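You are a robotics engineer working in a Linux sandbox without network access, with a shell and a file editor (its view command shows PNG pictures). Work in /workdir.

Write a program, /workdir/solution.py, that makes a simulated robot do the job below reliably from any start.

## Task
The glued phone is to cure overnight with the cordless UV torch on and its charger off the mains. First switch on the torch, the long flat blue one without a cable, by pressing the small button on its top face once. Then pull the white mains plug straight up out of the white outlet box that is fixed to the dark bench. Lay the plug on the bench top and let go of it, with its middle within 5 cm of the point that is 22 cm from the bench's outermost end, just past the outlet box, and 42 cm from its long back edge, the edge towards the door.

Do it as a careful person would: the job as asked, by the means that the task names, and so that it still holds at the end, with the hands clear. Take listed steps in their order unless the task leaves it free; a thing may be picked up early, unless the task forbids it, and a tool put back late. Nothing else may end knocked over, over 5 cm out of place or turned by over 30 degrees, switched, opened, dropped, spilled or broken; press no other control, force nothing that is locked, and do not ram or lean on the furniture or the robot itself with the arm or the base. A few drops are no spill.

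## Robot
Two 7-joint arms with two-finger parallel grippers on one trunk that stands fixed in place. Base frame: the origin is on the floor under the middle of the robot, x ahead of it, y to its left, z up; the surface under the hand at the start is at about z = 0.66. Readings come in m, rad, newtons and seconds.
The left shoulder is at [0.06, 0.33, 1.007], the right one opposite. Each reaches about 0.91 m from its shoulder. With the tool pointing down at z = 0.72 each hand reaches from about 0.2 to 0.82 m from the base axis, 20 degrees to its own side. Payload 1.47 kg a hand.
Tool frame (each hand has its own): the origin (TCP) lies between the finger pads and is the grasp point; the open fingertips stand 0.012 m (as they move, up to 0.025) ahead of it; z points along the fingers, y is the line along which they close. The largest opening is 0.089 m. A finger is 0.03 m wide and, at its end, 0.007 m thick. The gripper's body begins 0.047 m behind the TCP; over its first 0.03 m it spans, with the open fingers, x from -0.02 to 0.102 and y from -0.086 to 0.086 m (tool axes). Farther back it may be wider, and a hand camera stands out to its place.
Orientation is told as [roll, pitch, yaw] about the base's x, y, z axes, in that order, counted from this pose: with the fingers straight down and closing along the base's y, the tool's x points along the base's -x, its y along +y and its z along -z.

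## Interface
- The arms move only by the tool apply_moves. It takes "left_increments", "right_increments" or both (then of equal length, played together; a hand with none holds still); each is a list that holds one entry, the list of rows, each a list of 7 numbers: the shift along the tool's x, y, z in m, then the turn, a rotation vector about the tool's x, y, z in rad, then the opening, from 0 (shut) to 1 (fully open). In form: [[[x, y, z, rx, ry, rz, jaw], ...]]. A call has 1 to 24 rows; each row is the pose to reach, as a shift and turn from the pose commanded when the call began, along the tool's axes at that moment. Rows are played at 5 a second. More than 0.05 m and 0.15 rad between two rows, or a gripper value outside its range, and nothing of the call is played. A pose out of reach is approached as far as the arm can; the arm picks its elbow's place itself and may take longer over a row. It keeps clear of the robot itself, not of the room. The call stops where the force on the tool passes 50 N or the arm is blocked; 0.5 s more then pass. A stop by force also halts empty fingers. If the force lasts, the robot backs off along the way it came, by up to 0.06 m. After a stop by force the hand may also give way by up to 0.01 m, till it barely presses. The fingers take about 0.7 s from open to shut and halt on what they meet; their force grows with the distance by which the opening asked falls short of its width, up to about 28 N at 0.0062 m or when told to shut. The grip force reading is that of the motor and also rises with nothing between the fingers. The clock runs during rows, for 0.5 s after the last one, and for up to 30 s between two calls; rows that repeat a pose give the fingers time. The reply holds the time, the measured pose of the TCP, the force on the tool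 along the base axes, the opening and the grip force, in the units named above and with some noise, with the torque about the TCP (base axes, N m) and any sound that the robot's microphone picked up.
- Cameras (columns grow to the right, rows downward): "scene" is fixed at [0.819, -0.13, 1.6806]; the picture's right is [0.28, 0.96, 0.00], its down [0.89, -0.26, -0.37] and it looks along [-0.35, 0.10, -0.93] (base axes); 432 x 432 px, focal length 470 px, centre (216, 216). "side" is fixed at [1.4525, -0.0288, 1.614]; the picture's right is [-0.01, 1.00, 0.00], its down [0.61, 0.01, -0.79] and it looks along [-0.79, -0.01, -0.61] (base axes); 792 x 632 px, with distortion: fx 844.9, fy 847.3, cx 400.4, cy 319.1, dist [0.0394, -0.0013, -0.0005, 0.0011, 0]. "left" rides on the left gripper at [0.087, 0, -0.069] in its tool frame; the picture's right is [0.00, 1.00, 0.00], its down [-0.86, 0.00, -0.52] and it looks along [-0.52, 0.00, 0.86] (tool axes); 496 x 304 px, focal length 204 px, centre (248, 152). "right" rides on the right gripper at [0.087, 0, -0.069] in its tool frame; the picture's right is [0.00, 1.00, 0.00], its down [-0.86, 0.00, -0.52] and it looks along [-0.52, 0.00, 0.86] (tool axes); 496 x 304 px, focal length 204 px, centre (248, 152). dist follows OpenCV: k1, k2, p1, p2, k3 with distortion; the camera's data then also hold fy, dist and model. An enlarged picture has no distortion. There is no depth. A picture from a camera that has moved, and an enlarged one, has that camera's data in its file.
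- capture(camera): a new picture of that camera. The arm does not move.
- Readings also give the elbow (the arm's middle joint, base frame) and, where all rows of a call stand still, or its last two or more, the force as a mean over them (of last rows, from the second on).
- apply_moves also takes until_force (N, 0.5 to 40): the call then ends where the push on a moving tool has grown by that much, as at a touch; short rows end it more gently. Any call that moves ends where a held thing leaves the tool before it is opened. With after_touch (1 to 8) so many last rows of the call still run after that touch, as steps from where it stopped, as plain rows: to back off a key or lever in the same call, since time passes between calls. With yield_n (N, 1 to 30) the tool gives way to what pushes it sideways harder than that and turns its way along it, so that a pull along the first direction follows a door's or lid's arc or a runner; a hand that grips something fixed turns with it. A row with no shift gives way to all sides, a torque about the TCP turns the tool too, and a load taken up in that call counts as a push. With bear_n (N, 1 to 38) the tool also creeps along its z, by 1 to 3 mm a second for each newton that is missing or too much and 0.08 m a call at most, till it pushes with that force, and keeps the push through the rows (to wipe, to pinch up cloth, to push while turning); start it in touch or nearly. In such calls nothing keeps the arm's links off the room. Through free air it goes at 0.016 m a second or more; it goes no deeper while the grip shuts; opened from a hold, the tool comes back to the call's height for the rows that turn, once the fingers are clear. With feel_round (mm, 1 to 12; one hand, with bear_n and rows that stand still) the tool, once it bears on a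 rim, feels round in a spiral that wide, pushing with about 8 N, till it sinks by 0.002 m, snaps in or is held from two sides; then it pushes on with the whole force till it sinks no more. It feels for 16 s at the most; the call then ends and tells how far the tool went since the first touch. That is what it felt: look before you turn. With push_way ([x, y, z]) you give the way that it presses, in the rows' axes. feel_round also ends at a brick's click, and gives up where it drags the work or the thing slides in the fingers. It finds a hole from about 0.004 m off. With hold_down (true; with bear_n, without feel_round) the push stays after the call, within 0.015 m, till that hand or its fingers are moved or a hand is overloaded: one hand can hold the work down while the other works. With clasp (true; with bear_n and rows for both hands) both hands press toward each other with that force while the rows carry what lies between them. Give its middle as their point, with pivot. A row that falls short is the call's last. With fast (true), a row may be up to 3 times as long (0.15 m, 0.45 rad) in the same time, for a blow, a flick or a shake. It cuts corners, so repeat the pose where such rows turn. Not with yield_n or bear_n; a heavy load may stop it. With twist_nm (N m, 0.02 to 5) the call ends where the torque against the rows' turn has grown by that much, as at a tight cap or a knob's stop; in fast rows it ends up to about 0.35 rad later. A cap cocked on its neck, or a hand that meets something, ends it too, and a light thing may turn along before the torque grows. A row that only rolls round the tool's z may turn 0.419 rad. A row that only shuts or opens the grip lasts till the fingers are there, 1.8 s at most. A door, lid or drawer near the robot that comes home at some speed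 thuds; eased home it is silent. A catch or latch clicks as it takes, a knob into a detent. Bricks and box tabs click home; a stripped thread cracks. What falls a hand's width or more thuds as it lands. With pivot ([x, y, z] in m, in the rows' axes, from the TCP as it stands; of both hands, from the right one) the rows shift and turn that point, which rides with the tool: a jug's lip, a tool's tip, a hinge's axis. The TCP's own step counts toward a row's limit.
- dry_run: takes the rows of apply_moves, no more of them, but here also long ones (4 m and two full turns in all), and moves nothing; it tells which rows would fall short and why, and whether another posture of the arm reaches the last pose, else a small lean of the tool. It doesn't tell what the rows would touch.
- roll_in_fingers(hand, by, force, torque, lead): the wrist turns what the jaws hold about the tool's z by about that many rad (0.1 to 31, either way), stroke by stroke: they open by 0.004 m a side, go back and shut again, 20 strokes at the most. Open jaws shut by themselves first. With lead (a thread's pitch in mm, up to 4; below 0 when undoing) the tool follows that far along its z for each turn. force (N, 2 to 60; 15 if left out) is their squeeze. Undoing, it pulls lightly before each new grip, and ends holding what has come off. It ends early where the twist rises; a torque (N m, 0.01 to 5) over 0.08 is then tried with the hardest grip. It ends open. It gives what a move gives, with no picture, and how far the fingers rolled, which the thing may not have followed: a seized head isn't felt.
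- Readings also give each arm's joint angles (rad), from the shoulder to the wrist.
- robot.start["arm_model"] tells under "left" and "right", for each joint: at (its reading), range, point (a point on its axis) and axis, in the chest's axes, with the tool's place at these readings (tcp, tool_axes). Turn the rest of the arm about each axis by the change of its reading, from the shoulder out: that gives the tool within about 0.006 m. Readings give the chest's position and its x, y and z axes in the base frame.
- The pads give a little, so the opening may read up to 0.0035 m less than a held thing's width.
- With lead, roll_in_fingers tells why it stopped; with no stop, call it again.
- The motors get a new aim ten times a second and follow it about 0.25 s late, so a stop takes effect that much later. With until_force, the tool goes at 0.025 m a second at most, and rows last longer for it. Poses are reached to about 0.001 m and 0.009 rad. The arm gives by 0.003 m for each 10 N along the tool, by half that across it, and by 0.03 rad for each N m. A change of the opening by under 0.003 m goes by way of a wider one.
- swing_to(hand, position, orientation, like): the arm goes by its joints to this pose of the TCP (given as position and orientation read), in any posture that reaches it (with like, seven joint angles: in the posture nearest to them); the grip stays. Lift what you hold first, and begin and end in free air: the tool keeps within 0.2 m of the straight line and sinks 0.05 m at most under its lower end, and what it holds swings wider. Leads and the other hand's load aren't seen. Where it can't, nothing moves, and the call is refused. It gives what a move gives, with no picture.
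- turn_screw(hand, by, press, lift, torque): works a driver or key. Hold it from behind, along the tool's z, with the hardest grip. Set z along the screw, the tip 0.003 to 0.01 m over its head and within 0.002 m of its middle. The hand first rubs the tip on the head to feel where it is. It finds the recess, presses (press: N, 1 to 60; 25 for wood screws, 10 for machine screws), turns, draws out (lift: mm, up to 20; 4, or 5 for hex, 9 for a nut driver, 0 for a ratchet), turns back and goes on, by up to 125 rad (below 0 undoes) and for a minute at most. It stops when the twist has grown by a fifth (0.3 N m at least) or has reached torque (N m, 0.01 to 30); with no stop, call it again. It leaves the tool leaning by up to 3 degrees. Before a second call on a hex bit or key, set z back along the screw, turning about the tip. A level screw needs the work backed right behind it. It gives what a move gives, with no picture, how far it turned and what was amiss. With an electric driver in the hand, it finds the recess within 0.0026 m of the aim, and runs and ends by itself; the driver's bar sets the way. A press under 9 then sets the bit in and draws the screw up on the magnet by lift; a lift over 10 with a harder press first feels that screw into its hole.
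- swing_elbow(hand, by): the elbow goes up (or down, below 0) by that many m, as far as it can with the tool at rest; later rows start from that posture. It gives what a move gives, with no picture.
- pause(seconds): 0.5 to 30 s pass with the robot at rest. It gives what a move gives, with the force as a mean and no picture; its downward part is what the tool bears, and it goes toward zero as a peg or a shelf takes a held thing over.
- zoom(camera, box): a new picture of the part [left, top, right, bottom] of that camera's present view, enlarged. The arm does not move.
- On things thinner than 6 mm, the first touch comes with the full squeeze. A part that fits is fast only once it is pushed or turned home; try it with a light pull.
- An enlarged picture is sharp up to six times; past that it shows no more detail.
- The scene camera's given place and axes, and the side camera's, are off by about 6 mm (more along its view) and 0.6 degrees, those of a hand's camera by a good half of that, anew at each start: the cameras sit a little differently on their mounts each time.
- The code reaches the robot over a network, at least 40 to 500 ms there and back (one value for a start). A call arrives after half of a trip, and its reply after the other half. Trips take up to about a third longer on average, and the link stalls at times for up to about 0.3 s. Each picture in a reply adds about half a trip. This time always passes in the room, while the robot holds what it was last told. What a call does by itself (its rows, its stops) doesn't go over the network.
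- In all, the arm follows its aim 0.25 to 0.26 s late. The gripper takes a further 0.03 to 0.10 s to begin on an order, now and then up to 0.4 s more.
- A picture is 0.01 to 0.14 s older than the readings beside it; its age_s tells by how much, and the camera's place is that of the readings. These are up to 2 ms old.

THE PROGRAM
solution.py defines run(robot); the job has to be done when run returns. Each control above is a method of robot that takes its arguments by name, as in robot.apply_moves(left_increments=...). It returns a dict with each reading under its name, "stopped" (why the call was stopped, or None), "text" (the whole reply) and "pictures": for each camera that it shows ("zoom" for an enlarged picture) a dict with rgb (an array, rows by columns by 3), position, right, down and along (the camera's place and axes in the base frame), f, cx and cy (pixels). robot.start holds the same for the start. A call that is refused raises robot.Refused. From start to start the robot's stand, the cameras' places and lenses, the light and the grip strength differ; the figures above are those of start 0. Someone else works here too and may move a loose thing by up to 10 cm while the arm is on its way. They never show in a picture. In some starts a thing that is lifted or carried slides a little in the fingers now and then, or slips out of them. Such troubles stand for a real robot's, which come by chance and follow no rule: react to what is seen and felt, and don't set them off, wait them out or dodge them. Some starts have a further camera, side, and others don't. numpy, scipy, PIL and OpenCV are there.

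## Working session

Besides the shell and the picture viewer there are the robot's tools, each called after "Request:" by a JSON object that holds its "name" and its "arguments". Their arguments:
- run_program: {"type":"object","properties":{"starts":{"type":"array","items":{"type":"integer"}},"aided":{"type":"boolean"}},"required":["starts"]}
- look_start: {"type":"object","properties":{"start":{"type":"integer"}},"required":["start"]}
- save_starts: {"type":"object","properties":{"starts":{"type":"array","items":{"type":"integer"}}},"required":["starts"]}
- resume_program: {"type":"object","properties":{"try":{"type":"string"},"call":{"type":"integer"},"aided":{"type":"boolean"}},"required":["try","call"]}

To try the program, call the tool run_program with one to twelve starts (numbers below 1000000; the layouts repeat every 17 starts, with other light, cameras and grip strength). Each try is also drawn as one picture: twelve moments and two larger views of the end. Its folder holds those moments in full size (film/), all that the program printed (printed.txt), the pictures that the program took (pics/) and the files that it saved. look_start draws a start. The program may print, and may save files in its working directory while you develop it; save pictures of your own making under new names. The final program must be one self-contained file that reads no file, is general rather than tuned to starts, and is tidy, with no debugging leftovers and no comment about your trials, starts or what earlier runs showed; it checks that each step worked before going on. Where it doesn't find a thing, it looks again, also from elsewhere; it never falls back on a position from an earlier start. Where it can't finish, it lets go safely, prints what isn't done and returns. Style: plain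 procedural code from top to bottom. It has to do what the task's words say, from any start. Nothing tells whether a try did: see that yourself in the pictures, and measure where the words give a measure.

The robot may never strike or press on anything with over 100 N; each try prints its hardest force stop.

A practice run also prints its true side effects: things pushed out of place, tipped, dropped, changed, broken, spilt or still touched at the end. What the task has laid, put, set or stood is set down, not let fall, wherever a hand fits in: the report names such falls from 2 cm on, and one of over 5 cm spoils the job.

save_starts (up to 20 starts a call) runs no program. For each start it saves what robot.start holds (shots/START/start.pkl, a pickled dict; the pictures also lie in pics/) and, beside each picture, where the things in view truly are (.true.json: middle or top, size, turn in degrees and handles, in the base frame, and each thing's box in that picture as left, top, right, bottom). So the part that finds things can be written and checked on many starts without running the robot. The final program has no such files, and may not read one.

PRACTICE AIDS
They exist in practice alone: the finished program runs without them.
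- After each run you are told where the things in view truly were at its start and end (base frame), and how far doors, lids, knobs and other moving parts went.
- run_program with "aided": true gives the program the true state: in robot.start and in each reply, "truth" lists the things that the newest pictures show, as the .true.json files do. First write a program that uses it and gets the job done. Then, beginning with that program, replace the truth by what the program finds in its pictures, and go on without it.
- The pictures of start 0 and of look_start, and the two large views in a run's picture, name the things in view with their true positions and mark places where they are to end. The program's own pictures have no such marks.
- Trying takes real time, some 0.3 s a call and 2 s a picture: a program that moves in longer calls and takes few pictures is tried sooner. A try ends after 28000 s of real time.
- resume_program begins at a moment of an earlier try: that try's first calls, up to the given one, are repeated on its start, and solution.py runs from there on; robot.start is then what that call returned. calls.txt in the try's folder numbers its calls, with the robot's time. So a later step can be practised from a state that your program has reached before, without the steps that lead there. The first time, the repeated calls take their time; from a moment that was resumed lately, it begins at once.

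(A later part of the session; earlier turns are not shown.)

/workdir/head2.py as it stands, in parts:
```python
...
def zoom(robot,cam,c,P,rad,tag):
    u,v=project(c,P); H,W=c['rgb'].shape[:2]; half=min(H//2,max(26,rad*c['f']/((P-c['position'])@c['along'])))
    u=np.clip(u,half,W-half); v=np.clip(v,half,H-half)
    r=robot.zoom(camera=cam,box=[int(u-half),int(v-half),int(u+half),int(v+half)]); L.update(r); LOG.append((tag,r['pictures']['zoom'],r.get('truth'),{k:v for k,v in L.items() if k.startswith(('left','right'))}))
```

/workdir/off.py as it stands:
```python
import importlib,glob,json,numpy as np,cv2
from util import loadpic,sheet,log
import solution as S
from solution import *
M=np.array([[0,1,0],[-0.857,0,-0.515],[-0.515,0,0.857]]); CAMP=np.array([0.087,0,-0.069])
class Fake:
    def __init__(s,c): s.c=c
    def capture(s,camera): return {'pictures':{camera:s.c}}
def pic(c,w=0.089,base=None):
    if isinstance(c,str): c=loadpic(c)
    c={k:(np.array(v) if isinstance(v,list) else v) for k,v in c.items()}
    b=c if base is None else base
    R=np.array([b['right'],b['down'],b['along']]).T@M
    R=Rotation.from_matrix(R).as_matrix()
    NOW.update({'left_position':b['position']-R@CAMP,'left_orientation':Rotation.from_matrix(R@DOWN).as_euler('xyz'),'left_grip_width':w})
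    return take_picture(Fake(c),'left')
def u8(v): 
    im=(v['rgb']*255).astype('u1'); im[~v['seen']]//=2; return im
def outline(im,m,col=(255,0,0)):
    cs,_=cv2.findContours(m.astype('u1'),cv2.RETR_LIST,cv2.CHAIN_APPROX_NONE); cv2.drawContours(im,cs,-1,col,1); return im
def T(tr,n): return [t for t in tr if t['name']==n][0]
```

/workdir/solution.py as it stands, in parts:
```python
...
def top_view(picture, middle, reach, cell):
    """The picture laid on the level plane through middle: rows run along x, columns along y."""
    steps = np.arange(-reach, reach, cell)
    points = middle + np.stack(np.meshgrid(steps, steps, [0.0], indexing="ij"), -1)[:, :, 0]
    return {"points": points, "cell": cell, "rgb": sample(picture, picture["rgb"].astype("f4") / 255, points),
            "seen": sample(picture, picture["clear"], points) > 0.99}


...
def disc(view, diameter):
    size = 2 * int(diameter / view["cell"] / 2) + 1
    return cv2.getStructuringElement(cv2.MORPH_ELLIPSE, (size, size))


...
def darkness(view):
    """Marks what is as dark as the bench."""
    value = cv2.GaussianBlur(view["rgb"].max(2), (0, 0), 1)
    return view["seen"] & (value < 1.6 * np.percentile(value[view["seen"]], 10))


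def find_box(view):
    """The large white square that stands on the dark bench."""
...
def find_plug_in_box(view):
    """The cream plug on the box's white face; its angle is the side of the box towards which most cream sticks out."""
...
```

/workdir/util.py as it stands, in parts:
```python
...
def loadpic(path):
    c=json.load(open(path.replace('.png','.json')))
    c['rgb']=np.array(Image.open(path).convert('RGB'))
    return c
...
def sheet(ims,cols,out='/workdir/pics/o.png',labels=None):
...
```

Request:
{"name": "run_program", "arguments": {"starts": [101,102,103,104,105,106,107,108,109,110,111,112]}}

```text
start 101: the program ran to its end; ended at 128 s after 82 calls; force stops 0; side effects: none; picture: runs/016_start101/film.png
truly, at the start (base frame, m): uv torch button middle [0.47, 0.173, 0.786], slid to -0.0 (shut 0.0, open 0.002); charger plug middle [0.705, -0.2, 0.802], turned -90.0 degrees; steel spudger middle [0.448, 0.091, 0.804], turned 121.0 degrees; gold usb plug middle [0.426, 0.083, 0.78], turned -85.0 degrees; glue tube middle [0.342, 0.088, 0.775], turned -93.0 degrees; cream usb plug middle [0.428, 0.061, 0.78], turned -85.0 degrees; round opening pick middle [0.395, 0.2, 0.77], turned -90.0 degrees; black usb-c plug middle [0.361, 0.112, 0.763], turned -86.0 degrees; blue bit holder middle [0.396, 0.111, 0.763], turned -71.0 degrees; white usb plug middle [0.43, 0.042, 0.78], turned -85.0 degrees; red backing film middle [0.415, 0.21, 0.77], turned -90.0 degrees; green screwdriver middle [0.447, 0.106, 0.765], turned -83.0 degrees; brown usb-c plug middle [0.445, 0.182, 0.769], turned -76.0 degrees; uv curing torch middle [0.485, 0.16, 0.776], turned -79.0 degrees; dirty usb cable middle [0.404, 0.233, 0.771];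 glue cap middle [0.284, 0.091, 0.767], turned -93.0 degrees
truly, at the end (base frame, m): uv torch button middle [0.47, 0.173, 0.786], slid to -0.0 (shut 0.0, open 0.002); charger plug middle [0.628, -0.1, 0.781], turned -26.0 degrees; charger cord middle [0.557, -0.059, 0.775]; dead board middle [0.73, -0.07, 0.761], turned -84.0 degrees; white usb-a plug middle [0.649, 0.038, 0.764], turned -117.0 degrees; donor board middle [0.73, 0.0, 0.761], turned -87.0 degrees; cleaning rag middle [0.598, 0.074, 0.764]; wire offcut middle [0.543, 0.076, 0.762], turned -90.0 degrees; usb charger middle [0.481, 0.068, 0.781], turned -85.0 degrees; wire offcut middle [0.561, 0.112, 0.762], turned -90.0 degrees; wire offcut middle [0.594, 0.125, 0.764], turned -153.0 degrees; white usb plug middle [0.43, 0.042, 0.78], turned -85.0 degrees; phone cell middle [0.74, 0.11, 0.763], turned -94.0 degrees; steel spudger middle [0.448, 0.091, 0.804], turned 121.0 degrees; pull tab middle [0.553, 0.141, 0.767], turned -90.0 degrees; cream usb plug middle [0.428, 0.061, 0.78], turned -85.0 degrees
truly, parts that move: uv torch button slides from 0 (shut) to 2 (open) mm: -0 at the start, -0 to 1.5 on the way, -0 at the end
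button [0.4696 0.1732 0.7911] 0.786
push 3.1 [0.4621, 0.169, 0.8117]
targets [[0.628, -0.091, 0.758]]
plug [ 0.704 -0.198  0.812]
down True 0.0359 [0.6281, -0.0913, 0.8044]

start 102: the program crashed; ended at 101 s after 59 calls; force stops 0; side effects: none; picture: runs/016_start102/film.png
truly, at the start (base frame, m): uv torch button middle [0.52, 0.173, 0.786], slid to -0.0 (shut 0.0, open 0.002); charger plug middle [0.755, -0.2, 0.802], turned -90.0 degrees; steel spudger middle [0.498, 0.091, 0.804], turned 121.0 degrees; gold usb plug middle [0.476, 0.083, 0.78], turned -85.0 degrees; round opening pick middle [0.445, 0.2, 0.77], turned -90.0 degrees; cream usb plug middle [0.478, 0.061, 0.78], turned -85.0 degrees; glue tube middle [0.392, 0.088, 0.775], turned -93.0 degrees; red backing film middle [0.465, 0.21, 0.77], turned -90.0 degrees; uv curing torch middle [0.535, 0.16, 0.776], turned -79.0 degrees; brown usb-c plug middle [0.495, 0.182, 0.769], turned -76.0 degrees; blue bit holder middle [0.446, 0.111, 0.763], turned -71.0 degrees; black usb-c plug middle [0.411, 0.112, 0.763], turned -86.0 degrees; green screwdriver middle [0.497, 0.106, 0.765], turned -83.0 degrees; white usb plug middle [0.48, 0.042, 0.78], turned -85.0 degrees; dirty usb cable middle [0.454, 0.233, 0.771]; cable tag middle [0.395, 0.105, 0.762], turned -90.0 degrees
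truly, at the end (base frame, m): uv torch button middle [0.52, 0.173, 0.786], slid to -0.0 (shut 0.0, open 0.002); charger plug middle [0.755, -0.2, 0.802], turned -90.0 degrees; soldering iron middle [0.367, 0.313, 0.776], turned -23.0 degrees; dirty usb cable middle [0.454, 0.233, 0.771]; sim holder middle [0.4, 0.424, 0.772], turned -83.0 degrees; round opening pick middle [0.445, 0.2, 0.77], turned -90.0 degrees; red backing film middle [0.465, 0.21, 0.77], turned -90.0 degrees; phone main board middle [0.422, 0.432, 0.771], turned -83.0 degrees; soldering mat middle [0.514, 0.372, 0.768], turned -83.0 degrees; flux tin middle [0.553, 0.304, 0.786], turned -90.0 degrees; red rubbing stone middle [0.543, 0.331, 0.776], turned -82.0 degrees; brown usb-c plug middle [0.495, 0.182, 0.769], turned -76.0 degrees; tweezer leaf middle [0.403, 0.501, 0.775], turned to -0.0 degrees (shut 0.0, open 10.0); keypad phone board middle [0.533, 0.396, 0.771], turned -30.0 degrees; charger cord middle [0.646, -0.067, 0.78]; black usb-c plug middle [0.411, 0.112, 0.763], turned -86.0 degrees
truly, parts that move: uv torch button slides from 0 (shut) to 2 (open) mm: -0 at the start, -0 to 1.5 on the way, -0 at the end; tweezer leaf turns from 0 (shut) to 10 (open) degrees: -0 at the start, -0 to -0 on the way, -0 at the end
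button [0.52   0.1736 0.7844] 0.781
push 4.8 [0.5139, 0.1694, 0.8114]
targets [[0.676, -0.086, 0.758]]
targets []
Traceback (most recent call last):
  File "solution.py", line 451, in run
    target = find_target(robot, box, button)
  File "solution.py", line 393, in find_target
    raise NotDone("the bench's edges were not found; the plug is still in the outlet")
<run_path>.NotDone: the bench's edges were not found; the plug is still in the outlet

start 103: the program ran to its end; ended at 133 s after 78 calls; force stops 0; side effects: none; picture: runs/016_start103/film.png
truly, at the start (base frame, m): uv torch button middle [0.47, 0.123, 0.786], slid to -0.0 (shut 0.0, open 0.002); charger plug middle [0.705, -0.25, 0.802], turned -90.0 degrees; steel spudger middle [0.448, 0.041, 0.804], turned 121.0 degrees; red backing film middle [0.415, 0.16, 0.77], turned -90.0 degrees; uv curing torch middle [0.485, 0.11, 0.776], turned -79.0 degrees; brown usb-c plug middle [0.445, 0.132, 0.769], turned -76.0 degrees; dirty usb cable middle [0.404, 0.183, 0.771]; round opening pick middle [0.395, 0.15, 0.77], turned -90.0 degrees; rubber band middle [0.554, 0.139, 0.791], turned -101.0 degrees; smartphone middle [0.556, 0.155, 0.791], turned -99.0 degrees; flux tin middle [0.503, 0.254, 0.786], turned -90.0 degrees; gold usb plug middle [0.426, 0.033, 0.78], turned -85.0 degrees; contact eraser middle [0.516, 0.223, 0.773], turned -90.0 degrees; green screwdriver middle [0.447, 0.056, 0.765], turned -83.0 degrees; blue bit holder middle [0.396, 0.061, 0.763], turned -71.0 degrees; usb charger middle [0.481, 0.018, 0.781], turned -85.0 degrees
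truly, at the end (base frame, m): uv torch button middle [0.47, 0.123, 0.786], slid to -0.0 (shut 0.0, open 0.002); charger plug middle [0.641, -0.141, 0.781], turned -23.0 degrees; charger cord middle [0.565, -0.109, 0.775]; dead board middle [0.73, -0.12, 0.761], turned -84.0 degrees; white usb-a plug middle [0.649, -0.012, 0.764], turned -117.0 degrees; donor board middle [0.73, -0.05, 0.761], turned -87.0 degrees; cleaning rag middle [0.598, 0.024, 0.764]; wire offcut middle [0.543, 0.026, 0.762], turned -90.0 degrees; usb charger middle [0.481, 0.018, 0.781], turned -85.0 degrees; wire offcut middle [0.594, 0.075, 0.764], turned -153.0 degrees; wire offcut middle [0.561, 0.062, 0.762], turned -90.0 degrees; phone cell middle [0.74, 0.06, 0.763], turned -94.0 degrees; white usb plug middle [0.43, -0.008, 0.78], turned -85.0 degrees; pull tab middle [0.553, 0.091, 0.767], turned -90.0 degrees; steel spudger middle [0.448, 0.041, 0.804], turned 121.0 degrees; cream usb plug middle [0.428, 0.011, 0.78], turned -85.0 degrees
truly, parts that move: uv torch button slides from 0 (shut) to 2 (open) mm: -0 at the start, -0 to 1.5 on the way, -0 at the end; tweezer leaf turns from 0 (shut) to 10 (open) degrees: -0 at the start, -0 to -0 on the way, -0 at the end
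button [0.4695 0.123  0.7908] 0.779
push 3.1 [0.4623, 0.1198, 0.8115]
targets [[0.64, -0.137, 0.758]]
plug [ 0.7   -0.25   0.815]
down True 0.0361 [0.6386, -0.1365, 0.8035]

start 104: the program ran to its end; ended at 127 s after 83 calls; force stops 0; side effects: none; picture: runs/016_start104/film.png
truly, at the start (base frame, m): uv torch button middle [0.47, 0.173, 0.786], slid to -0.0 (shut 0.0, open 0.002); charger plug middle [0.705, -0.2, 0.802], turned -90.0 degrees; steel spudger middle [0.448, 0.091, 0.804], turned 121.0 degrees; gold usb plug middle [0.426, 0.083, 0.78], turned -85.0 degrees; cream usb plug middle [0.428, 0.061, 0.78], turned -85.0 degrees; white usb plug middle [0.43, 0.042, 0.78], turned -85.0 degrees; glue tube middle [0.342, 0.088, 0.775], turned -93.0 degrees; usb charger middle [0.481, 0.068, 0.781], turned -85.0 degrees; blue bit holder middle [0.396, 0.111, 0.763], turned -71.0 degrees; black usb-c plug middle [0.361, 0.112, 0.763], turned -86.0 degrees; green screwdriver middle [0.447, 0.106, 0.765], turned -83.0 degrees; cable tag middle [0.345, 0.105, 0.762], turned -90.0 degrees; gold usb-c plug middle [0.338, 0.053, 0.763], turned -96.0 degrees; uv curing torch middle [0.485, 0.16, 0.776], turned -79.0 degrees; round opening pick middle [0.395, 0.2, 0.77], turned -90.0 degrees; glue cap middle [0.284, 0.091, 0.767], turned -93.0 degrees
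truly, at the end (base frame, m): uv torch button middle [0.47, 0.173, 0.786], slid to -0.0 (shut 0.0, open 0.002); charger plug middle [0.641, -0.105, 0.781], turned -30.0 degrees; charger cord middle [0.563, -0.061, 0.774]; dead board middle [0.73, -0.07, 0.761], turned -84.0 degrees; white usb-a plug middle [0.649, 0.038, 0.764], turned -117.0 degrees; donor board middle [0.73, 0.0, 0.761], turned -87.0 degrees; cleaning rag middle [0.598, 0.074, 0.764]; wire offcut middle [0.543, 0.076, 0.762], turned -90.0 degrees; usb charger middle [0.481, 0.068, 0.781], turned -85.0 degrees; wire offcut middle [0.594, 0.125, 0.764], turned -153.0 degrees; wire offcut middle [0.561, 0.112, 0.762], turned -90.0 degrees; phone cell middle [0.74, 0.11, 0.763], turned -94.0 degrees; white usb plug middle [0.43, 0.042, 0.78], turned -85.0 degrees; steel spudger middle [0.448, 0.091, 0.804], turned 121.0 degrees; pull tab middle [0.553, 0.141, 0.767], turned -90.0 degrees; cream usb plug middle [0.428, 0.061, 0.78], turned -85.0 degrees
truly, parts that move: uv torch button slides from 0 (shut) to 2 (open) mm: -0 at the start, -0 to 1.5 on the way, -0 at the end
button [0.4708 0.1731 0.7884] 0.781
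push 5.2 [0.4635, 0.169, 0.8112]
targets [[0.635, -0.094, 0.76]]
plug [ 0.704 -0.196  0.816]
down True 0.0362 [0.6356, -0.0939, 0.815]

start 105: the program ran to its end; ended at 80 s after 53 calls; force stops 0; side effects: none; picture: runs/016_start105/film.png
truly, at the start (base frame, m): uv torch button middle [0.52, 0.173, 0.786], slid to -0.0 (shut 0.0, open 0.002); charger plug middle [0.755, -0.2, 0.802], turned -90.0 degrees; steel spudger middle [0.498, 0.091, 0.804], turned 121.0 degrees; glue tube middle [0.392, 0.088, 0.775], turned -93.0 degrees; glue cap middle [0.334, 0.091, 0.767], turned -93.0 degrees; black usb cable middle [0.407, -0.06, 0.73]; round opening pick middle [0.445, 0.2, 0.77], turned -90.0 degrees; black usb-c plug middle [0.411, 0.112, 0.763], turned -86.0 degrees; flex strip middle [0.417, -0.002, 0.76], turned -90.0 degrees; red backing film middle [0.465, 0.21, 0.77], turned -90.0 degrees; dirty usb cable middle [0.454, 0.233, 0.771]; gold usb plug middle [0.476, 0.083, 0.78], turned -85.0 degrees; blue bit holder middle [0.446, 0.111, 0.763], turned -71.0 degrees; gold usb-c plug middle [0.388, 0.053, 0.763], turned -96.0 degrees; soldering iron middle [0.367, 0.313, 0.776], turned -23.0 degrees; black usb plug middle [0.496, -0.259, 0.667], turned -160.0 degrees
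truly, at the end (base frame, m): uv torch button middle [0.521, 0.17, 0.786], slid to -0.0 (shut 0.0, open 0.002); charger plug middle [0.755, -0.2, 0.802], turned -90.0 degrees; soldering iron middle [0.367, 0.313, 0.776], turned -23.0 degrees; dirty usb cable middle [0.454, 0.233, 0.771]; charger cord middle [0.646, -0.067, 0.78]; round opening pick middle [0.445, 0.2, 0.77], turned -90.0 degrees; red backing film middle [0.465, 0.21, 0.77], turned -90.0 degrees; phone main board middle [0.422, 0.432, 0.771], turned -83.0 degrees; soldering mat middle [0.514, 0.372, 0.768], turned -83.0 degrees; flux tin middle [0.553, 0.304, 0.786], turned -90.0 degrees; red rubbing stone middle [0.543, 0.331, 0.776], turned -82.0 degrees; dead board middle [0.78, -0.07, 0.761], turned -84.0 degrees; brown usb-c plug middle [0.495, 0.182, 0.769], turned -76.0 degrees; keypad phone board middle [0.533, 0.396, 0.771], turned -30.0 degrees; black usb-c plug middle [0.411, 0.112, 0.763], turned -86.0 degrees; glue tube middle [0.392, 0.088, 0.775], turned -93.0 degrees
truly, parts that move: uv torch button slides from 0 (shut) to 2 (open) mm: -0 at the start, -0 to 1.5 on the way, -0 at the end
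button [0.5204 0.1721 0.7859] 0.782
push 4.0 [0.5138, 0.1672, 0.8115]
targets [[0.673, -0.088, 0.757]]

start 106: the program ran to its end; ended at 93 s after 56 calls; force stops 0; side effects: none; picture: runs/016_start106/film.png
truly, at the start (base frame, m): uv torch button middle [0.47, 0.123, 0.786], slid to -0.0 (shut 0.0, open 0.002); charger plug middle [0.705, -0.25, 0.802], turned -90.0 degrees; steel spudger middle [0.448, 0.041, 0.804], turned 121.0 degrees; charger cord middle [0.596, -0.117, 0.78]; flex strip middle [0.367, -0.051, 0.76], turned -90.0 degrees; round opening pick middle [0.395, 0.15, 0.77], turned -90.0 degrees; black usb cable middle [0.357, -0.11, 0.73]; red backing film middle [0.415, 0.16, 0.77], turned -90.0 degrees; gold usb plug middle [0.426, 0.033, 0.78], turned -85.0 degrees; dirty usb cable middle [0.404, 0.183, 0.771]; white usb plug middle [0.43, -0.008, 0.78], turned -85.0 degrees; glue tube middle [0.342, 0.038, 0.775], turned -93.0 degrees; brown usb-c plug middle [0.445, 0.132, 0.769], turned -76.0 degrees; black usb-c plug middle [0.361, 0.062, 0.763], turned -86.0 degrees; uv curing torch middle [0.485, 0.11, 0.776], turned -79.0 degrees; blue bit holder middle [0.396, 0.061, 0.763], turned -71.0 degrees
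truly, at the end (base frame, m): uv torch button middle [0.471, 0.122, 0.786], slid to -0.0 (shut 0.0, open 0.002); charger plug middle [0.705, -0.25, 0.802], turned -90.0 degrees; soldering iron middle [0.317, 0.263, 0.776], turned -23.0 degrees; shield can middle [0.374, 0.366, 0.772], turned -83.0 degrees; sim holder middle [0.35, 0.374, 0.772], turned -83.0 degrees; phone main board middle [0.372, 0.383, 0.771], turned -83.0 degrees; charger cord middle [0.596, -0.117, 0.78]; soldering mat middle [0.464, 0.322, 0.768], turned -83.0 degrees; dirty usb cable middle [0.404, 0.183, 0.771]; red rubbing stone middle [0.493, 0.281, 0.776], turned -82.0 degrees; flux tin middle [0.503, 0.254, 0.786], turned -90.0 degrees; keypad phone board middle [0.483, 0.346, 0.771], turned -30.0 degrees; tweezer leaf middle [0.353, 0.451, 0.775], turned to -0.0 degrees (shut 0.0, open 10.0); red backing film middle [0.415, 0.16, 0.77], turned -90.0 degrees; steel tweezers middle [0.361, 0.448, 0.775], turned 166.0 degrees; round opening pick middle [0.395, 0.15, 0.77], turned -90.0 degrees
truly, parts that move: uv torch button slides from 0 (shut) to 2 (open) mm: -0 at the start, -0 to 1.5 on the way, -0 at the end; tweezer leaf turns from 0 (shut) to 10 (open) degrees: -0 at the start, -0 to -0 on the way, -0 at the end
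button [0.4692 0.1233 0.7906] 0.782
push 3.1 [0.4621, 0.1189, 0.8116]
targets [[0.635, -0.138, 0.763]]

start 107: the program ran to its end; ended at 66 s after 50 calls; force stops 0; side effects: none; picture: runs/016_start107/film.png
truly, at the start (base frame, m): uv torch button middle [0.47, 0.173, 0.786], slid to -0.0 (shut 0.0, open 0.002); charger plug middle [0.705, -0.2, 0.802], turned -90.0 degrees; steel spudger middle [0.448, 0.091, 0.804], turned 121.0 degrees; gold usb plug middle [0.426, 0.083, 0.78], turned -85.0 degrees; uv curing torch middle [0.485, 0.16, 0.776], turned -79.0 degrees; usb charger middle [0.481, 0.068, 0.781], turned -85.0 degrees; cream usb plug middle [0.428, 0.061, 0.78], turned -85.0 degrees; white usb plug middle [0.43, 0.042, 0.78], turned -85.0 degrees; brown usb-c plug middle [0.445, 0.182, 0.769], turned -76.0 degrees; green screwdriver middle [0.447, 0.106, 0.765], turned -83.0 degrees; rubber band middle [0.554, 0.189, 0.791], turned -101.0 degrees; blue bit holder middle [0.396, 0.111, 0.763], turned -71.0 degrees; red backing film middle [0.415, 0.21, 0.77], turned -90.0 degrees; round opening pick middle [0.395, 0.2, 0.77], turned -90.0 degrees; smartphone middle [0.556, 0.205, 0.791], turned -99.0 degrees; foil scrap middle [0.417, 0.07, 0.761], turned -90.0 degrees
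truly, at the end (base frame, m): uv torch button middle [0.47, 0.172, 0.786], slid to -0.0 (shut 0.0, open 0.002); charger plug middle [0.705, -0.2, 0.802], turned -90.0 degrees; soldering iron middle [0.317, 0.313, 0.776], turned -23.0 degrees; dirty usb cable middle [0.404, 0.233, 0.771]; red backing film middle [0.415, 0.21, 0.77], turned -90.0 degrees; round opening pick middle [0.395, 0.2, 0.77], turned -90.0 degrees; shield can middle [0.374, 0.416, 0.772], turned -83.0 degrees; sim holder middle [0.35, 0.424, 0.772], turned -83.0 degrees; charger cord middle [0.596, -0.067, 0.78]; flux tin middle [0.503, 0.304, 0.786], turned -90.0 degrees; phone main board middle [0.372, 0.433, 0.771], turned -83.0 degrees; red rubbing stone middle [0.493, 0.331, 0.776], turned -82.0 degrees; soldering mat middle [0.464, 0.372, 0.768], turned -83.0 degrees; brown usb-c plug middle [0.445, 0.182, 0.769], turned -76.0 degrees; keypad phone board middle [0.483, 0.396, 0.771], turned -30.0 degrees; contact eraser middle [0.516, 0.273, 0.773], turned -90.0 degrees
truly, parts that move: uv torch button slides from 0 (shut) to 2 (open) mm: -0 at the start, -0 to 1.5 on the way, -0 at the end
button [0.4692 0.1731 0.7836] 0.779
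push 5.0 [0.463, 0.1685, 0.8114]
targets [[0.63, -0.09, 0.759]]

start 108: the program ran to its end; ended at 134 s after 79 calls; force stops 0; side effects: none; picture: runs/016_start108/film.png
truly, at the start (base frame, m): uv torch button middle [0.52, 0.173, 0.786], slid to -0.0 (shut 0.0, open 0.002); charger plug middle [0.755, -0.2, 0.802], turned -90.0 degrees; steel spudger middle [0.498, 0.091, 0.804], turned 121.0 degrees; round opening pick middle [0.445, 0.2, 0.77], turned -90.0 degrees; red backing film middle [0.465, 0.21, 0.77], turned -90.0 degrees; dirty usb cable middle [0.454, 0.233, 0.771]; gold usb plug middle [0.476, 0.083, 0.78], turned -85.0 degrees; brown usb-c plug middle [0.495, 0.182, 0.769], turned -76.0 degrees; uv curing torch middle [0.535, 0.16, 0.776], turned -79.0 degrees; glue tube middle [0.392, 0.088, 0.775], turned -93.0 degrees; blue bit holder middle [0.446, 0.111, 0.763], turned -71.0 degrees; black usb-c plug middle [0.411, 0.112, 0.763], turned -86.0 degrees; cream usb plug middle [0.478, 0.061, 0.78], turned -85.0 degrees; green screwdriver middle [0.497, 0.106, 0.765], turned -83.0 degrees; white usb plug middle [0.48, 0.042, 0.78], turned -85.0 degrees; usb charger middle [0.531, 0.068, 0.781], turned -85.0 degrees
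truly, at the end (base frame, m): uv torch button middle [0.52, 0.173, 0.786], slid to -0.0 (shut 0.0, open 0.002); charger plug middle [0.677, -0.096, 0.781], turned -25.0 degrees; charger cord middle [0.606, -0.059, 0.775]; dead board middle [0.78, -0.07, 0.761], turned -84.0 degrees; white usb-a plug middle [0.699, 0.038, 0.764], turned -117.0 degrees; donor board middle [0.78, 0.0, 0.761], turned -87.0 degrees; cleaning rag middle [0.648, 0.074, 0.764]; wire offcut middle [0.593, 0.076, 0.762], turned -90.0 degrees; usb charger middle [0.531, 0.068, 0.781], turned -85.0 degrees; wire offcut middle [0.611, 0.112, 0.762], turned -90.0 degrees; wire offcut middle [0.644, 0.125, 0.764], turned -153.0 degrees; white usb plug middle [0.48, 0.042, 0.78], turned -85.0 degrees; phone cell middle [0.79, 0.11, 0.763], turned -94.0 degrees; steel spudger middle [0.498, 0.091, 0.804], turned 121.0 degrees; pull tab middle [0.603, 0.141, 0.767], turned -90.0 degrees; cream usb plug middle [0.478, 0.061, 0.78], turned -85.0 degrees
truly, parts that move: uv torch button slides from 0 (shut) to 2 (open) mm: -0 at the start, -0 to 1.5 on the way, -0 at the end; tweezer leaf turns from 0 (shut) to 10 (open) degrees: -0 at the start, -0 to -0 on the way, -0 at the end
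button [0.519  0.1725 0.7851] 0.778
push 4.5 [0.5119, 0.1688, 0.8115]
targets [[0.674, -0.085, 0.751]]
plug [ 0.755 -0.202  0.811]
down True 0.0362 [0.6753, -0.0856, 0.8041]

start 109: the program ran to its end; ended at 144 s after 79 calls; force stops 0; side effects: none; picture: runs/016_start109/film.png
truly, at the start (base frame, m): uv torch button middle [0.47, 0.123, 0.786], slid to -0.0 (shut 0.0, open 0.002); charger plug middle [0.705, -0.25, 0.802], turned -90.0 degrees; steel spudger middle [0.448, 0.041, 0.804], turned 121.0 degrees; uv curing torch middle [0.485, 0.11, 0.776], turned -79.0 degrees; brown usb-c plug middle [0.445, 0.132, 0.769], turned -76.0 degrees; red backing film middle [0.415, 0.16, 0.77], turned -90.0 degrees; round opening pick middle [0.395, 0.15, 0.77], turned -90.0 degrees; rubber band middle [0.554, 0.139, 0.791], turned -101.0 degrees; dirty usb cable middle [0.404, 0.183, 0.771]; smartphone middle [0.556, 0.155, 0.791], turned -99.0 degrees; gold usb plug middle [0.426, 0.033, 0.78], turned -85.0 degrees; green screwdriver middle [0.447, 0.056, 0.765], turned -83.0 degrees; usb charger middle [0.481, 0.018, 0.781], turned -85.0 degrees; cream usb plug middle [0.428, 0.011, 0.78], turned -85.0 degrees; blue bit holder middle [0.396, 0.061, 0.763], turned -71.0 degrees; flux tin middle [0.503, 0.254, 0.786], turned -90.0 degrees
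truly, at the end (base frame, m): uv torch button middle [0.47, 0.123, 0.786], slid to -0.0 (shut 0.0, open 0.002); charger plug middle [0.63, -0.149, 0.781], turned -27.0 degrees; charger cord middle [0.557, -0.109, 0.775]; dead board middle [0.73, -0.12, 0.761], turned -84.0 degrees; white usb-a plug middle [0.649, -0.012, 0.764], turned -117.0 degrees; donor board middle [0.73, -0.05, 0.761], turned -87.0 degrees; cleaning rag middle [0.598, 0.024, 0.764]; usb charger middle [0.481, 0.018, 0.781], turned -85.0 degrees; wire offcut middle [0.561, 0.062, 0.762], turned -90.0 degrees; wire offcut middle [0.594, 0.075, 0.764], turned -153.0 degrees; white usb plug middle [0.43, -0.008, 0.78], turned -85.0 degrees; phone cell middle [0.74, 0.06, 0.763], turned -94.0 degrees; steel spudger middle [0.448, 0.041, 0.804], turned 121.0 degrees; pull tab middle [0.553, 0.091, 0.767], turned -90.0 degrees; cream usb plug middle [0.428, 0.011, 0.78], turned -85.0 degrees; gold usb plug middle [0.426, 0.033, 0.78], turned -85.0 degrees
truly, parts that move: uv torch button slides from 0 (shut) to 2 (open) mm: -0 at the start, -0 to 1.5 on the way, -0 at the end; tweezer leaf turns from 0 (shut) to 10 (open) degrees: -0 at the start, -0 to -0 on the way, -0 at the end
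button [0.4704 0.1219 0.7896] 0.779
push 4.3 [0.4632, 0.1183, 0.8116]
targets [[0.627, -0.139, 0.767]]
plug [ 0.705 -0.25   0.822]
down True 0.0359 [0.6272, -0.1387, 0.8041]

start 110: the program ran to its end; ended at 153 s after 81 calls; force stops 0; side effects: none; picture: runs/016_start110/film.png
truly, at the start (base frame, m): uv torch button middle [0.47, 0.173, 0.786], slid to -0.0 (shut 0.0, open 0.002); charger plug middle [0.705, -0.2, 0.802], turned -90.0 degrees; steel spudger middle [0.448, 0.091, 0.804], turned 121.0 degrees; gold usb plug middle [0.426, 0.083, 0.78], turned -85.0 degrees; usb charger middle [0.481, 0.068, 0.781], turned -85.0 degrees; cream usb plug middle [0.428, 0.061, 0.78], turned -85.0 degrees; uv curing torch middle [0.485, 0.16, 0.776], turned -79.0 degrees; white usb plug middle [0.43, 0.042, 0.78], turned -85.0 degrees; green screwdriver middle [0.447, 0.106, 0.765], turned -83.0 degrees; brown usb-c plug middle [0.445, 0.182, 0.769], turned -76.0 degrees; rubber band middle [0.554, 0.189, 0.791], turned -101.0 degrees; blue bit holder middle [0.396, 0.111, 0.763], turned -71.0 degrees; foil scrap middle [0.417, 0.07, 0.761], turned -90.0 degrees; smartphone middle [0.556, 0.205, 0.791], turned -99.0 degrees; glue tube middle [0.342, 0.088, 0.775], turned -93.0 degrees; round opening pick middle [0.395, 0.2, 0.77], turned -90.0 degrees
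truly, at the end (base frame, m): uv torch button middle [0.47, 0.173, 0.786], slid to -0.0 (shut 0.0, open 0.002); charger plug middle [0.632, -0.097, 0.781], turned -26.0 degrees; charger cord middle [0.559, -0.059, 0.775]; dead board middle [0.73, -0.07, 0.761], turned -84.0 degrees; white usb-a plug middle [0.649, 0.038, 0.764], turned -117.0 degrees; donor board middle [0.73, 0.0, 0.761], turned -87.0 degrees; cleaning rag middle [0.598, 0.074, 0.764]; wire offcut middle [0.543, 0.076, 0.762], turned -90.0 degrees; usb charger middle [0.481, 0.068, 0.781], turned -85.0 degrees; wire offcut middle [0.561, 0.112, 0.762], turned -90.0 degrees; wire offcut middle [0.594, 0.125, 0.764], turned -153.0 degrees; phone cell middle [0.74, 0.11, 0.763], turned -94.0 degrees; white usb plug middle [0.43, 0.042, 0.78], turned -85.0 degrees; steel spudger middle [0.448, 0.091, 0.804], turned 121.0 degrees; pull tab middle [0.553, 0.141, 0.767], turned -90.0 degrees; cream usb plug middle [0.428, 0.061, 0.78], turned -85.0 degrees
truly, parts that move: uv torch button slides from 0 (shut) to 2 (open) mm: -0 at the start, -0 to 1.5 on the way, -0 at the end
button [0.4704 0.1722 0.7868] 0.783
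push 5.1 [0.4637, 0.169, 0.8113]
targets [[0.629, -0.088, 0.759]]
plug [ 0.704 -0.198  0.814]
down True 0.0361 [0.6288, -0.0877, 0.8042]

start 111: the program crashed; ended at 78 s after 59 calls; force stops 0; side effects: none; picture: runs/016_start111/film.png
truly, at the start (base frame, m): uv torch button middle [0.52, 0.173, 0.786], slid to -0.0 (shut 0.0, open 0.002); charger plug middle [0.755, -0.2, 0.802], turned -90.0 degrees; steel spudger middle [0.498, 0.091, 0.804], turned 121.0 degrees; gold usb plug middle [0.476, 0.083, 0.78], turned -85.0 degrees; round opening pick middle [0.445, 0.2, 0.77], turned -90.0 degrees; red backing film middle [0.465, 0.21, 0.77], turned -90.0 degrees; glue tube middle [0.392, 0.088, 0.775], turned -93.0 degrees; cream usb plug middle [0.478, 0.061, 0.78], turned -85.0 degrees; brown usb-c plug middle [0.495, 0.182, 0.769], turned -76.0 degrees; blue bit holder middle [0.446, 0.111, 0.763], turned -71.0 degrees; uv curing torch middle [0.535, 0.16, 0.776], turned -79.0 degrees; black usb-c plug middle [0.411, 0.112, 0.763], turned -86.0 degrees; green screwdriver middle [0.497, 0.106, 0.765], turned -83.0 degrees; dirty usb cable middle [0.454, 0.233, 0.771]; cable tag middle [0.395, 0.105, 0.762], turned -90.0 degrees; white usb plug middle [0.48, 0.042, 0.78], turned -85.0 degrees
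truly, at the end (base frame, m): uv torch button middle [0.52, 0.173, 0.786], slid to -0.0 (shut 0.0, open 0.002); charger plug middle [0.755, -0.2, 0.802], turned -90.0 degrees; soldering iron middle [0.367, 0.313, 0.776], turned -23.0 degrees; dirty usb cable middle [0.454, 0.233, 0.771]; sim holder middle [0.4, 0.424, 0.772], turned -83.0 degrees; shield can middle [0.424, 0.416, 0.772], turned -83.0 degrees; round opening pick middle [0.445, 0.2, 0.77], turned -90.0 degrees; red backing film middle [0.465, 0.21, 0.77], turned -90.0 degrees; phone main board middle [0.422, 0.432, 0.771], turned -83.0 degrees; soldering mat middle [0.514, 0.372, 0.768], turned -83.0 degrees; flux tin middle [0.553, 0.304, 0.786], turned -90.0 degrees; red rubbing stone middle [0.543, 0.331, 0.776], turned -82.0 degrees; brown usb-c plug middle [0.495, 0.182, 0.769], turned -76.0 degrees; charger cord middle [0.646, -0.067, 0.78]; tweezer leaf middle [0.403, 0.501, 0.775], turned to -0.0 degrees (shut 0.0, open 10.0); keypad phone board middle [0.533, 0.396, 0.771], turned -30.0 degrees
truly, parts that move: uv torch button slides from 0 (shut) to 2 (open) mm: -0 at the start, -0 to 1.5 on the way, -0 at the end; tweezer leaf turns from 0 (shut) to 10 (open) degrees: -0 at the start, -0 to -0 on the way, -0 at the end
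button [0.5213 0.1733 0.7851] 0.777
push 4.8 [0.5138, 0.1691, 0.8115]
targets [[0.677, -0.087, 0.757]]
targets []
targets []
Traceback (most recent call last):
  File "solution.py", line 451, in run
    target = find_target(robot, box, button)
  File "solution.py", line 393, in find_target
    raise NotDone("the bench's edges were not found; the plug is still in the outlet")
<run_path>.NotDone: the bench's edges were not found; the plug is still in the outlet

start 112: the program ran to its end; ended at 71 s after 54 calls; force stops 0; side effects: none; picture: runs/016_start112/film.png
truly, at the start (base frame, m): uv torch button middle [0.47, 0.123, 0.786], slid to -0.0 (shut 0.0, open 0.002); charger plug middle [0.705, -0.25, 0.802], turned -90.0 degrees; steel spudger middle [0.448, 0.041, 0.804], turned 121.0 degrees; uv curing torch middle [0.485, 0.11, 0.776], turned -79.0 degrees; gold usb plug middle [0.426, 0.033, 0.78], turned -85.0 degrees; brown usb-c plug middle [0.445, 0.132, 0.769], turned -76.0 degrees; rubber band middle [0.554, 0.139, 0.791], turned -101.0 degrees; usb charger middle [0.481, 0.018, 0.781], turned -85.0 degrees; smartphone middle [0.556, 0.155, 0.791], turned -99.0 degrees; cream usb plug middle [0.428, 0.011, 0.78], turned -85.0 degrees; red backing film middle [0.415, 0.16, 0.77], turned -90.0 degrees; round opening pick middle [0.395, 0.15, 0.77], turned -90.0 degrees; green screwdriver middle [0.447, 0.056, 0.765], turned -83.0 degrees; white usb plug middle [0.43, -0.008, 0.78], turned -85.0 degrees; dirty usb cable middle [0.404, 0.183, 0.771]; blue bit holder middle [0.396, 0.061, 0.763], turned -71.0 degrees
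truly, at the end (base frame, m): uv torch button middle [0.47, 0.123, 0.786], slid to -0.0 (shut 0.0, open 0.002); charger plug middle [0.705, -0.25, 0.802], turned -90.0 degrees; soldering iron middle [0.317, 0.263, 0.776], turned -23.0 degrees; charger cord middle [0.596, -0.117, 0.78]; soldering mat middle [0.464, 0.322, 0.768], turned -83.0 degrees; dirty usb cable middle [0.404, 0.183, 0.771]; red rubbing stone middle [0.493, 0.281, 0.776], turned -82.0 degrees; flux tin middle [0.503, 0.254, 0.786], turned -90.0 degrees; keypad phone board middle [0.483, 0.346, 0.771], turned -30.0 degrees; red backing film middle [0.415, 0.16, 0.77], turned -90.0 degrees; round opening pick middle [0.395, 0.15, 0.77], turned -90.0 degrees; dead board middle [0.73, -0.12, 0.761], turned -84.0 degrees; contact eraser middle [0.516, 0.223, 0.773], turned -90.0 degrees; cleaning toothbrush middle [0.535, 0.246, 0.777], turned -73.0 degrees; solder spool middle [0.567, 0.293, 0.784], turned -146.0 degrees; brown usb-c plug middle [0.445, 0.132, 0.769], turned -76.0 degrees
truly, parts that move: uv torch button slides from 0 (shut) to 2 (open) mm: -0 at the start, -0 to 1.5 on the way, -0 at the end
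button [0.4694 0.1224 0.7874] 0.774
push 4.7 [0.4626, 0.1188, 0.8114]
targets [[0.632, -0.133, 0.756]]
```

```bash
cd /workdir && cp solution.py v2.py && cat > t10.py <<'E'
from off import *
ims=[]
for s,P in ((105,[0.755,-0.2]),(106,[0.705,-0.25]),(107,[0.705,-0.2]),(112,[0.705,-0.25])):
    r=f'016_start{s}'
    f=sorted(glob.glob(f'runs/{r}/pics/*zoom.png'))[3]
    b=loadpic(sorted(x for x in glob.glob(f'runs/{r}/pics/*right.png') if x<f)[-1])
    view=top_view(pic(f,base={k:np.array(v) for k,v in b.items()}),np.array(P+[0.82]),0.11,0.001); im=u8(view)
    box=find_box(view); p=find_plug_in_box(view); print(s,box is not None,p and (p['cord seen'],p['length'],p['width']))
    rgb = cv2.GaussianBlur(view["rgb"], (0, 0), 0.001 / view["cell"])
    tint = 1 - 2 * rgb[..., 2] / (rgb[..., 0] + rgb[..., 1] + 1e-6)
    t=np.dstack([np.clip(128+tint*1000,0,255).astype('u1')]*3)
    if box:
        outline(im,box['mask'])
        face = cv2.erode(box["mask"].astype("u1"), disc(view, 0.008)) > 0
        white = np.percentile(tint[face], 25)
        cream = face & (tint > 0.4 * white + 0.6 * cv2.erode(np.where(face, tint, white), disc(view, 0.024)).max()); outline(t,cream)
    ims+= [cv2.resize(x[20:180,30:190],(320,320)) for x in (im,t)]
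for s in (102,111):
    for f in sorted(glob.glob(f'runs/016_start{s}/pics/*right.png'))[3:5]:
        v=top_view(pic(f),np.array([0.9,-0.2,0.76]),0.4,0.002); im=u8(v); outline(im,darkness(v)); ims.append(cv2.resize(im,(320,320)))
sheet(ims,4)
E
python t10.py
```

```text
105 True (np.False_, 0.044, 0.036000000000000004)
106 True (np.False_, 0.057, 0.038)
107 True (np.False_, 0.055, 0.038)
112 True (np.False_, 0.056, 0.037)
```

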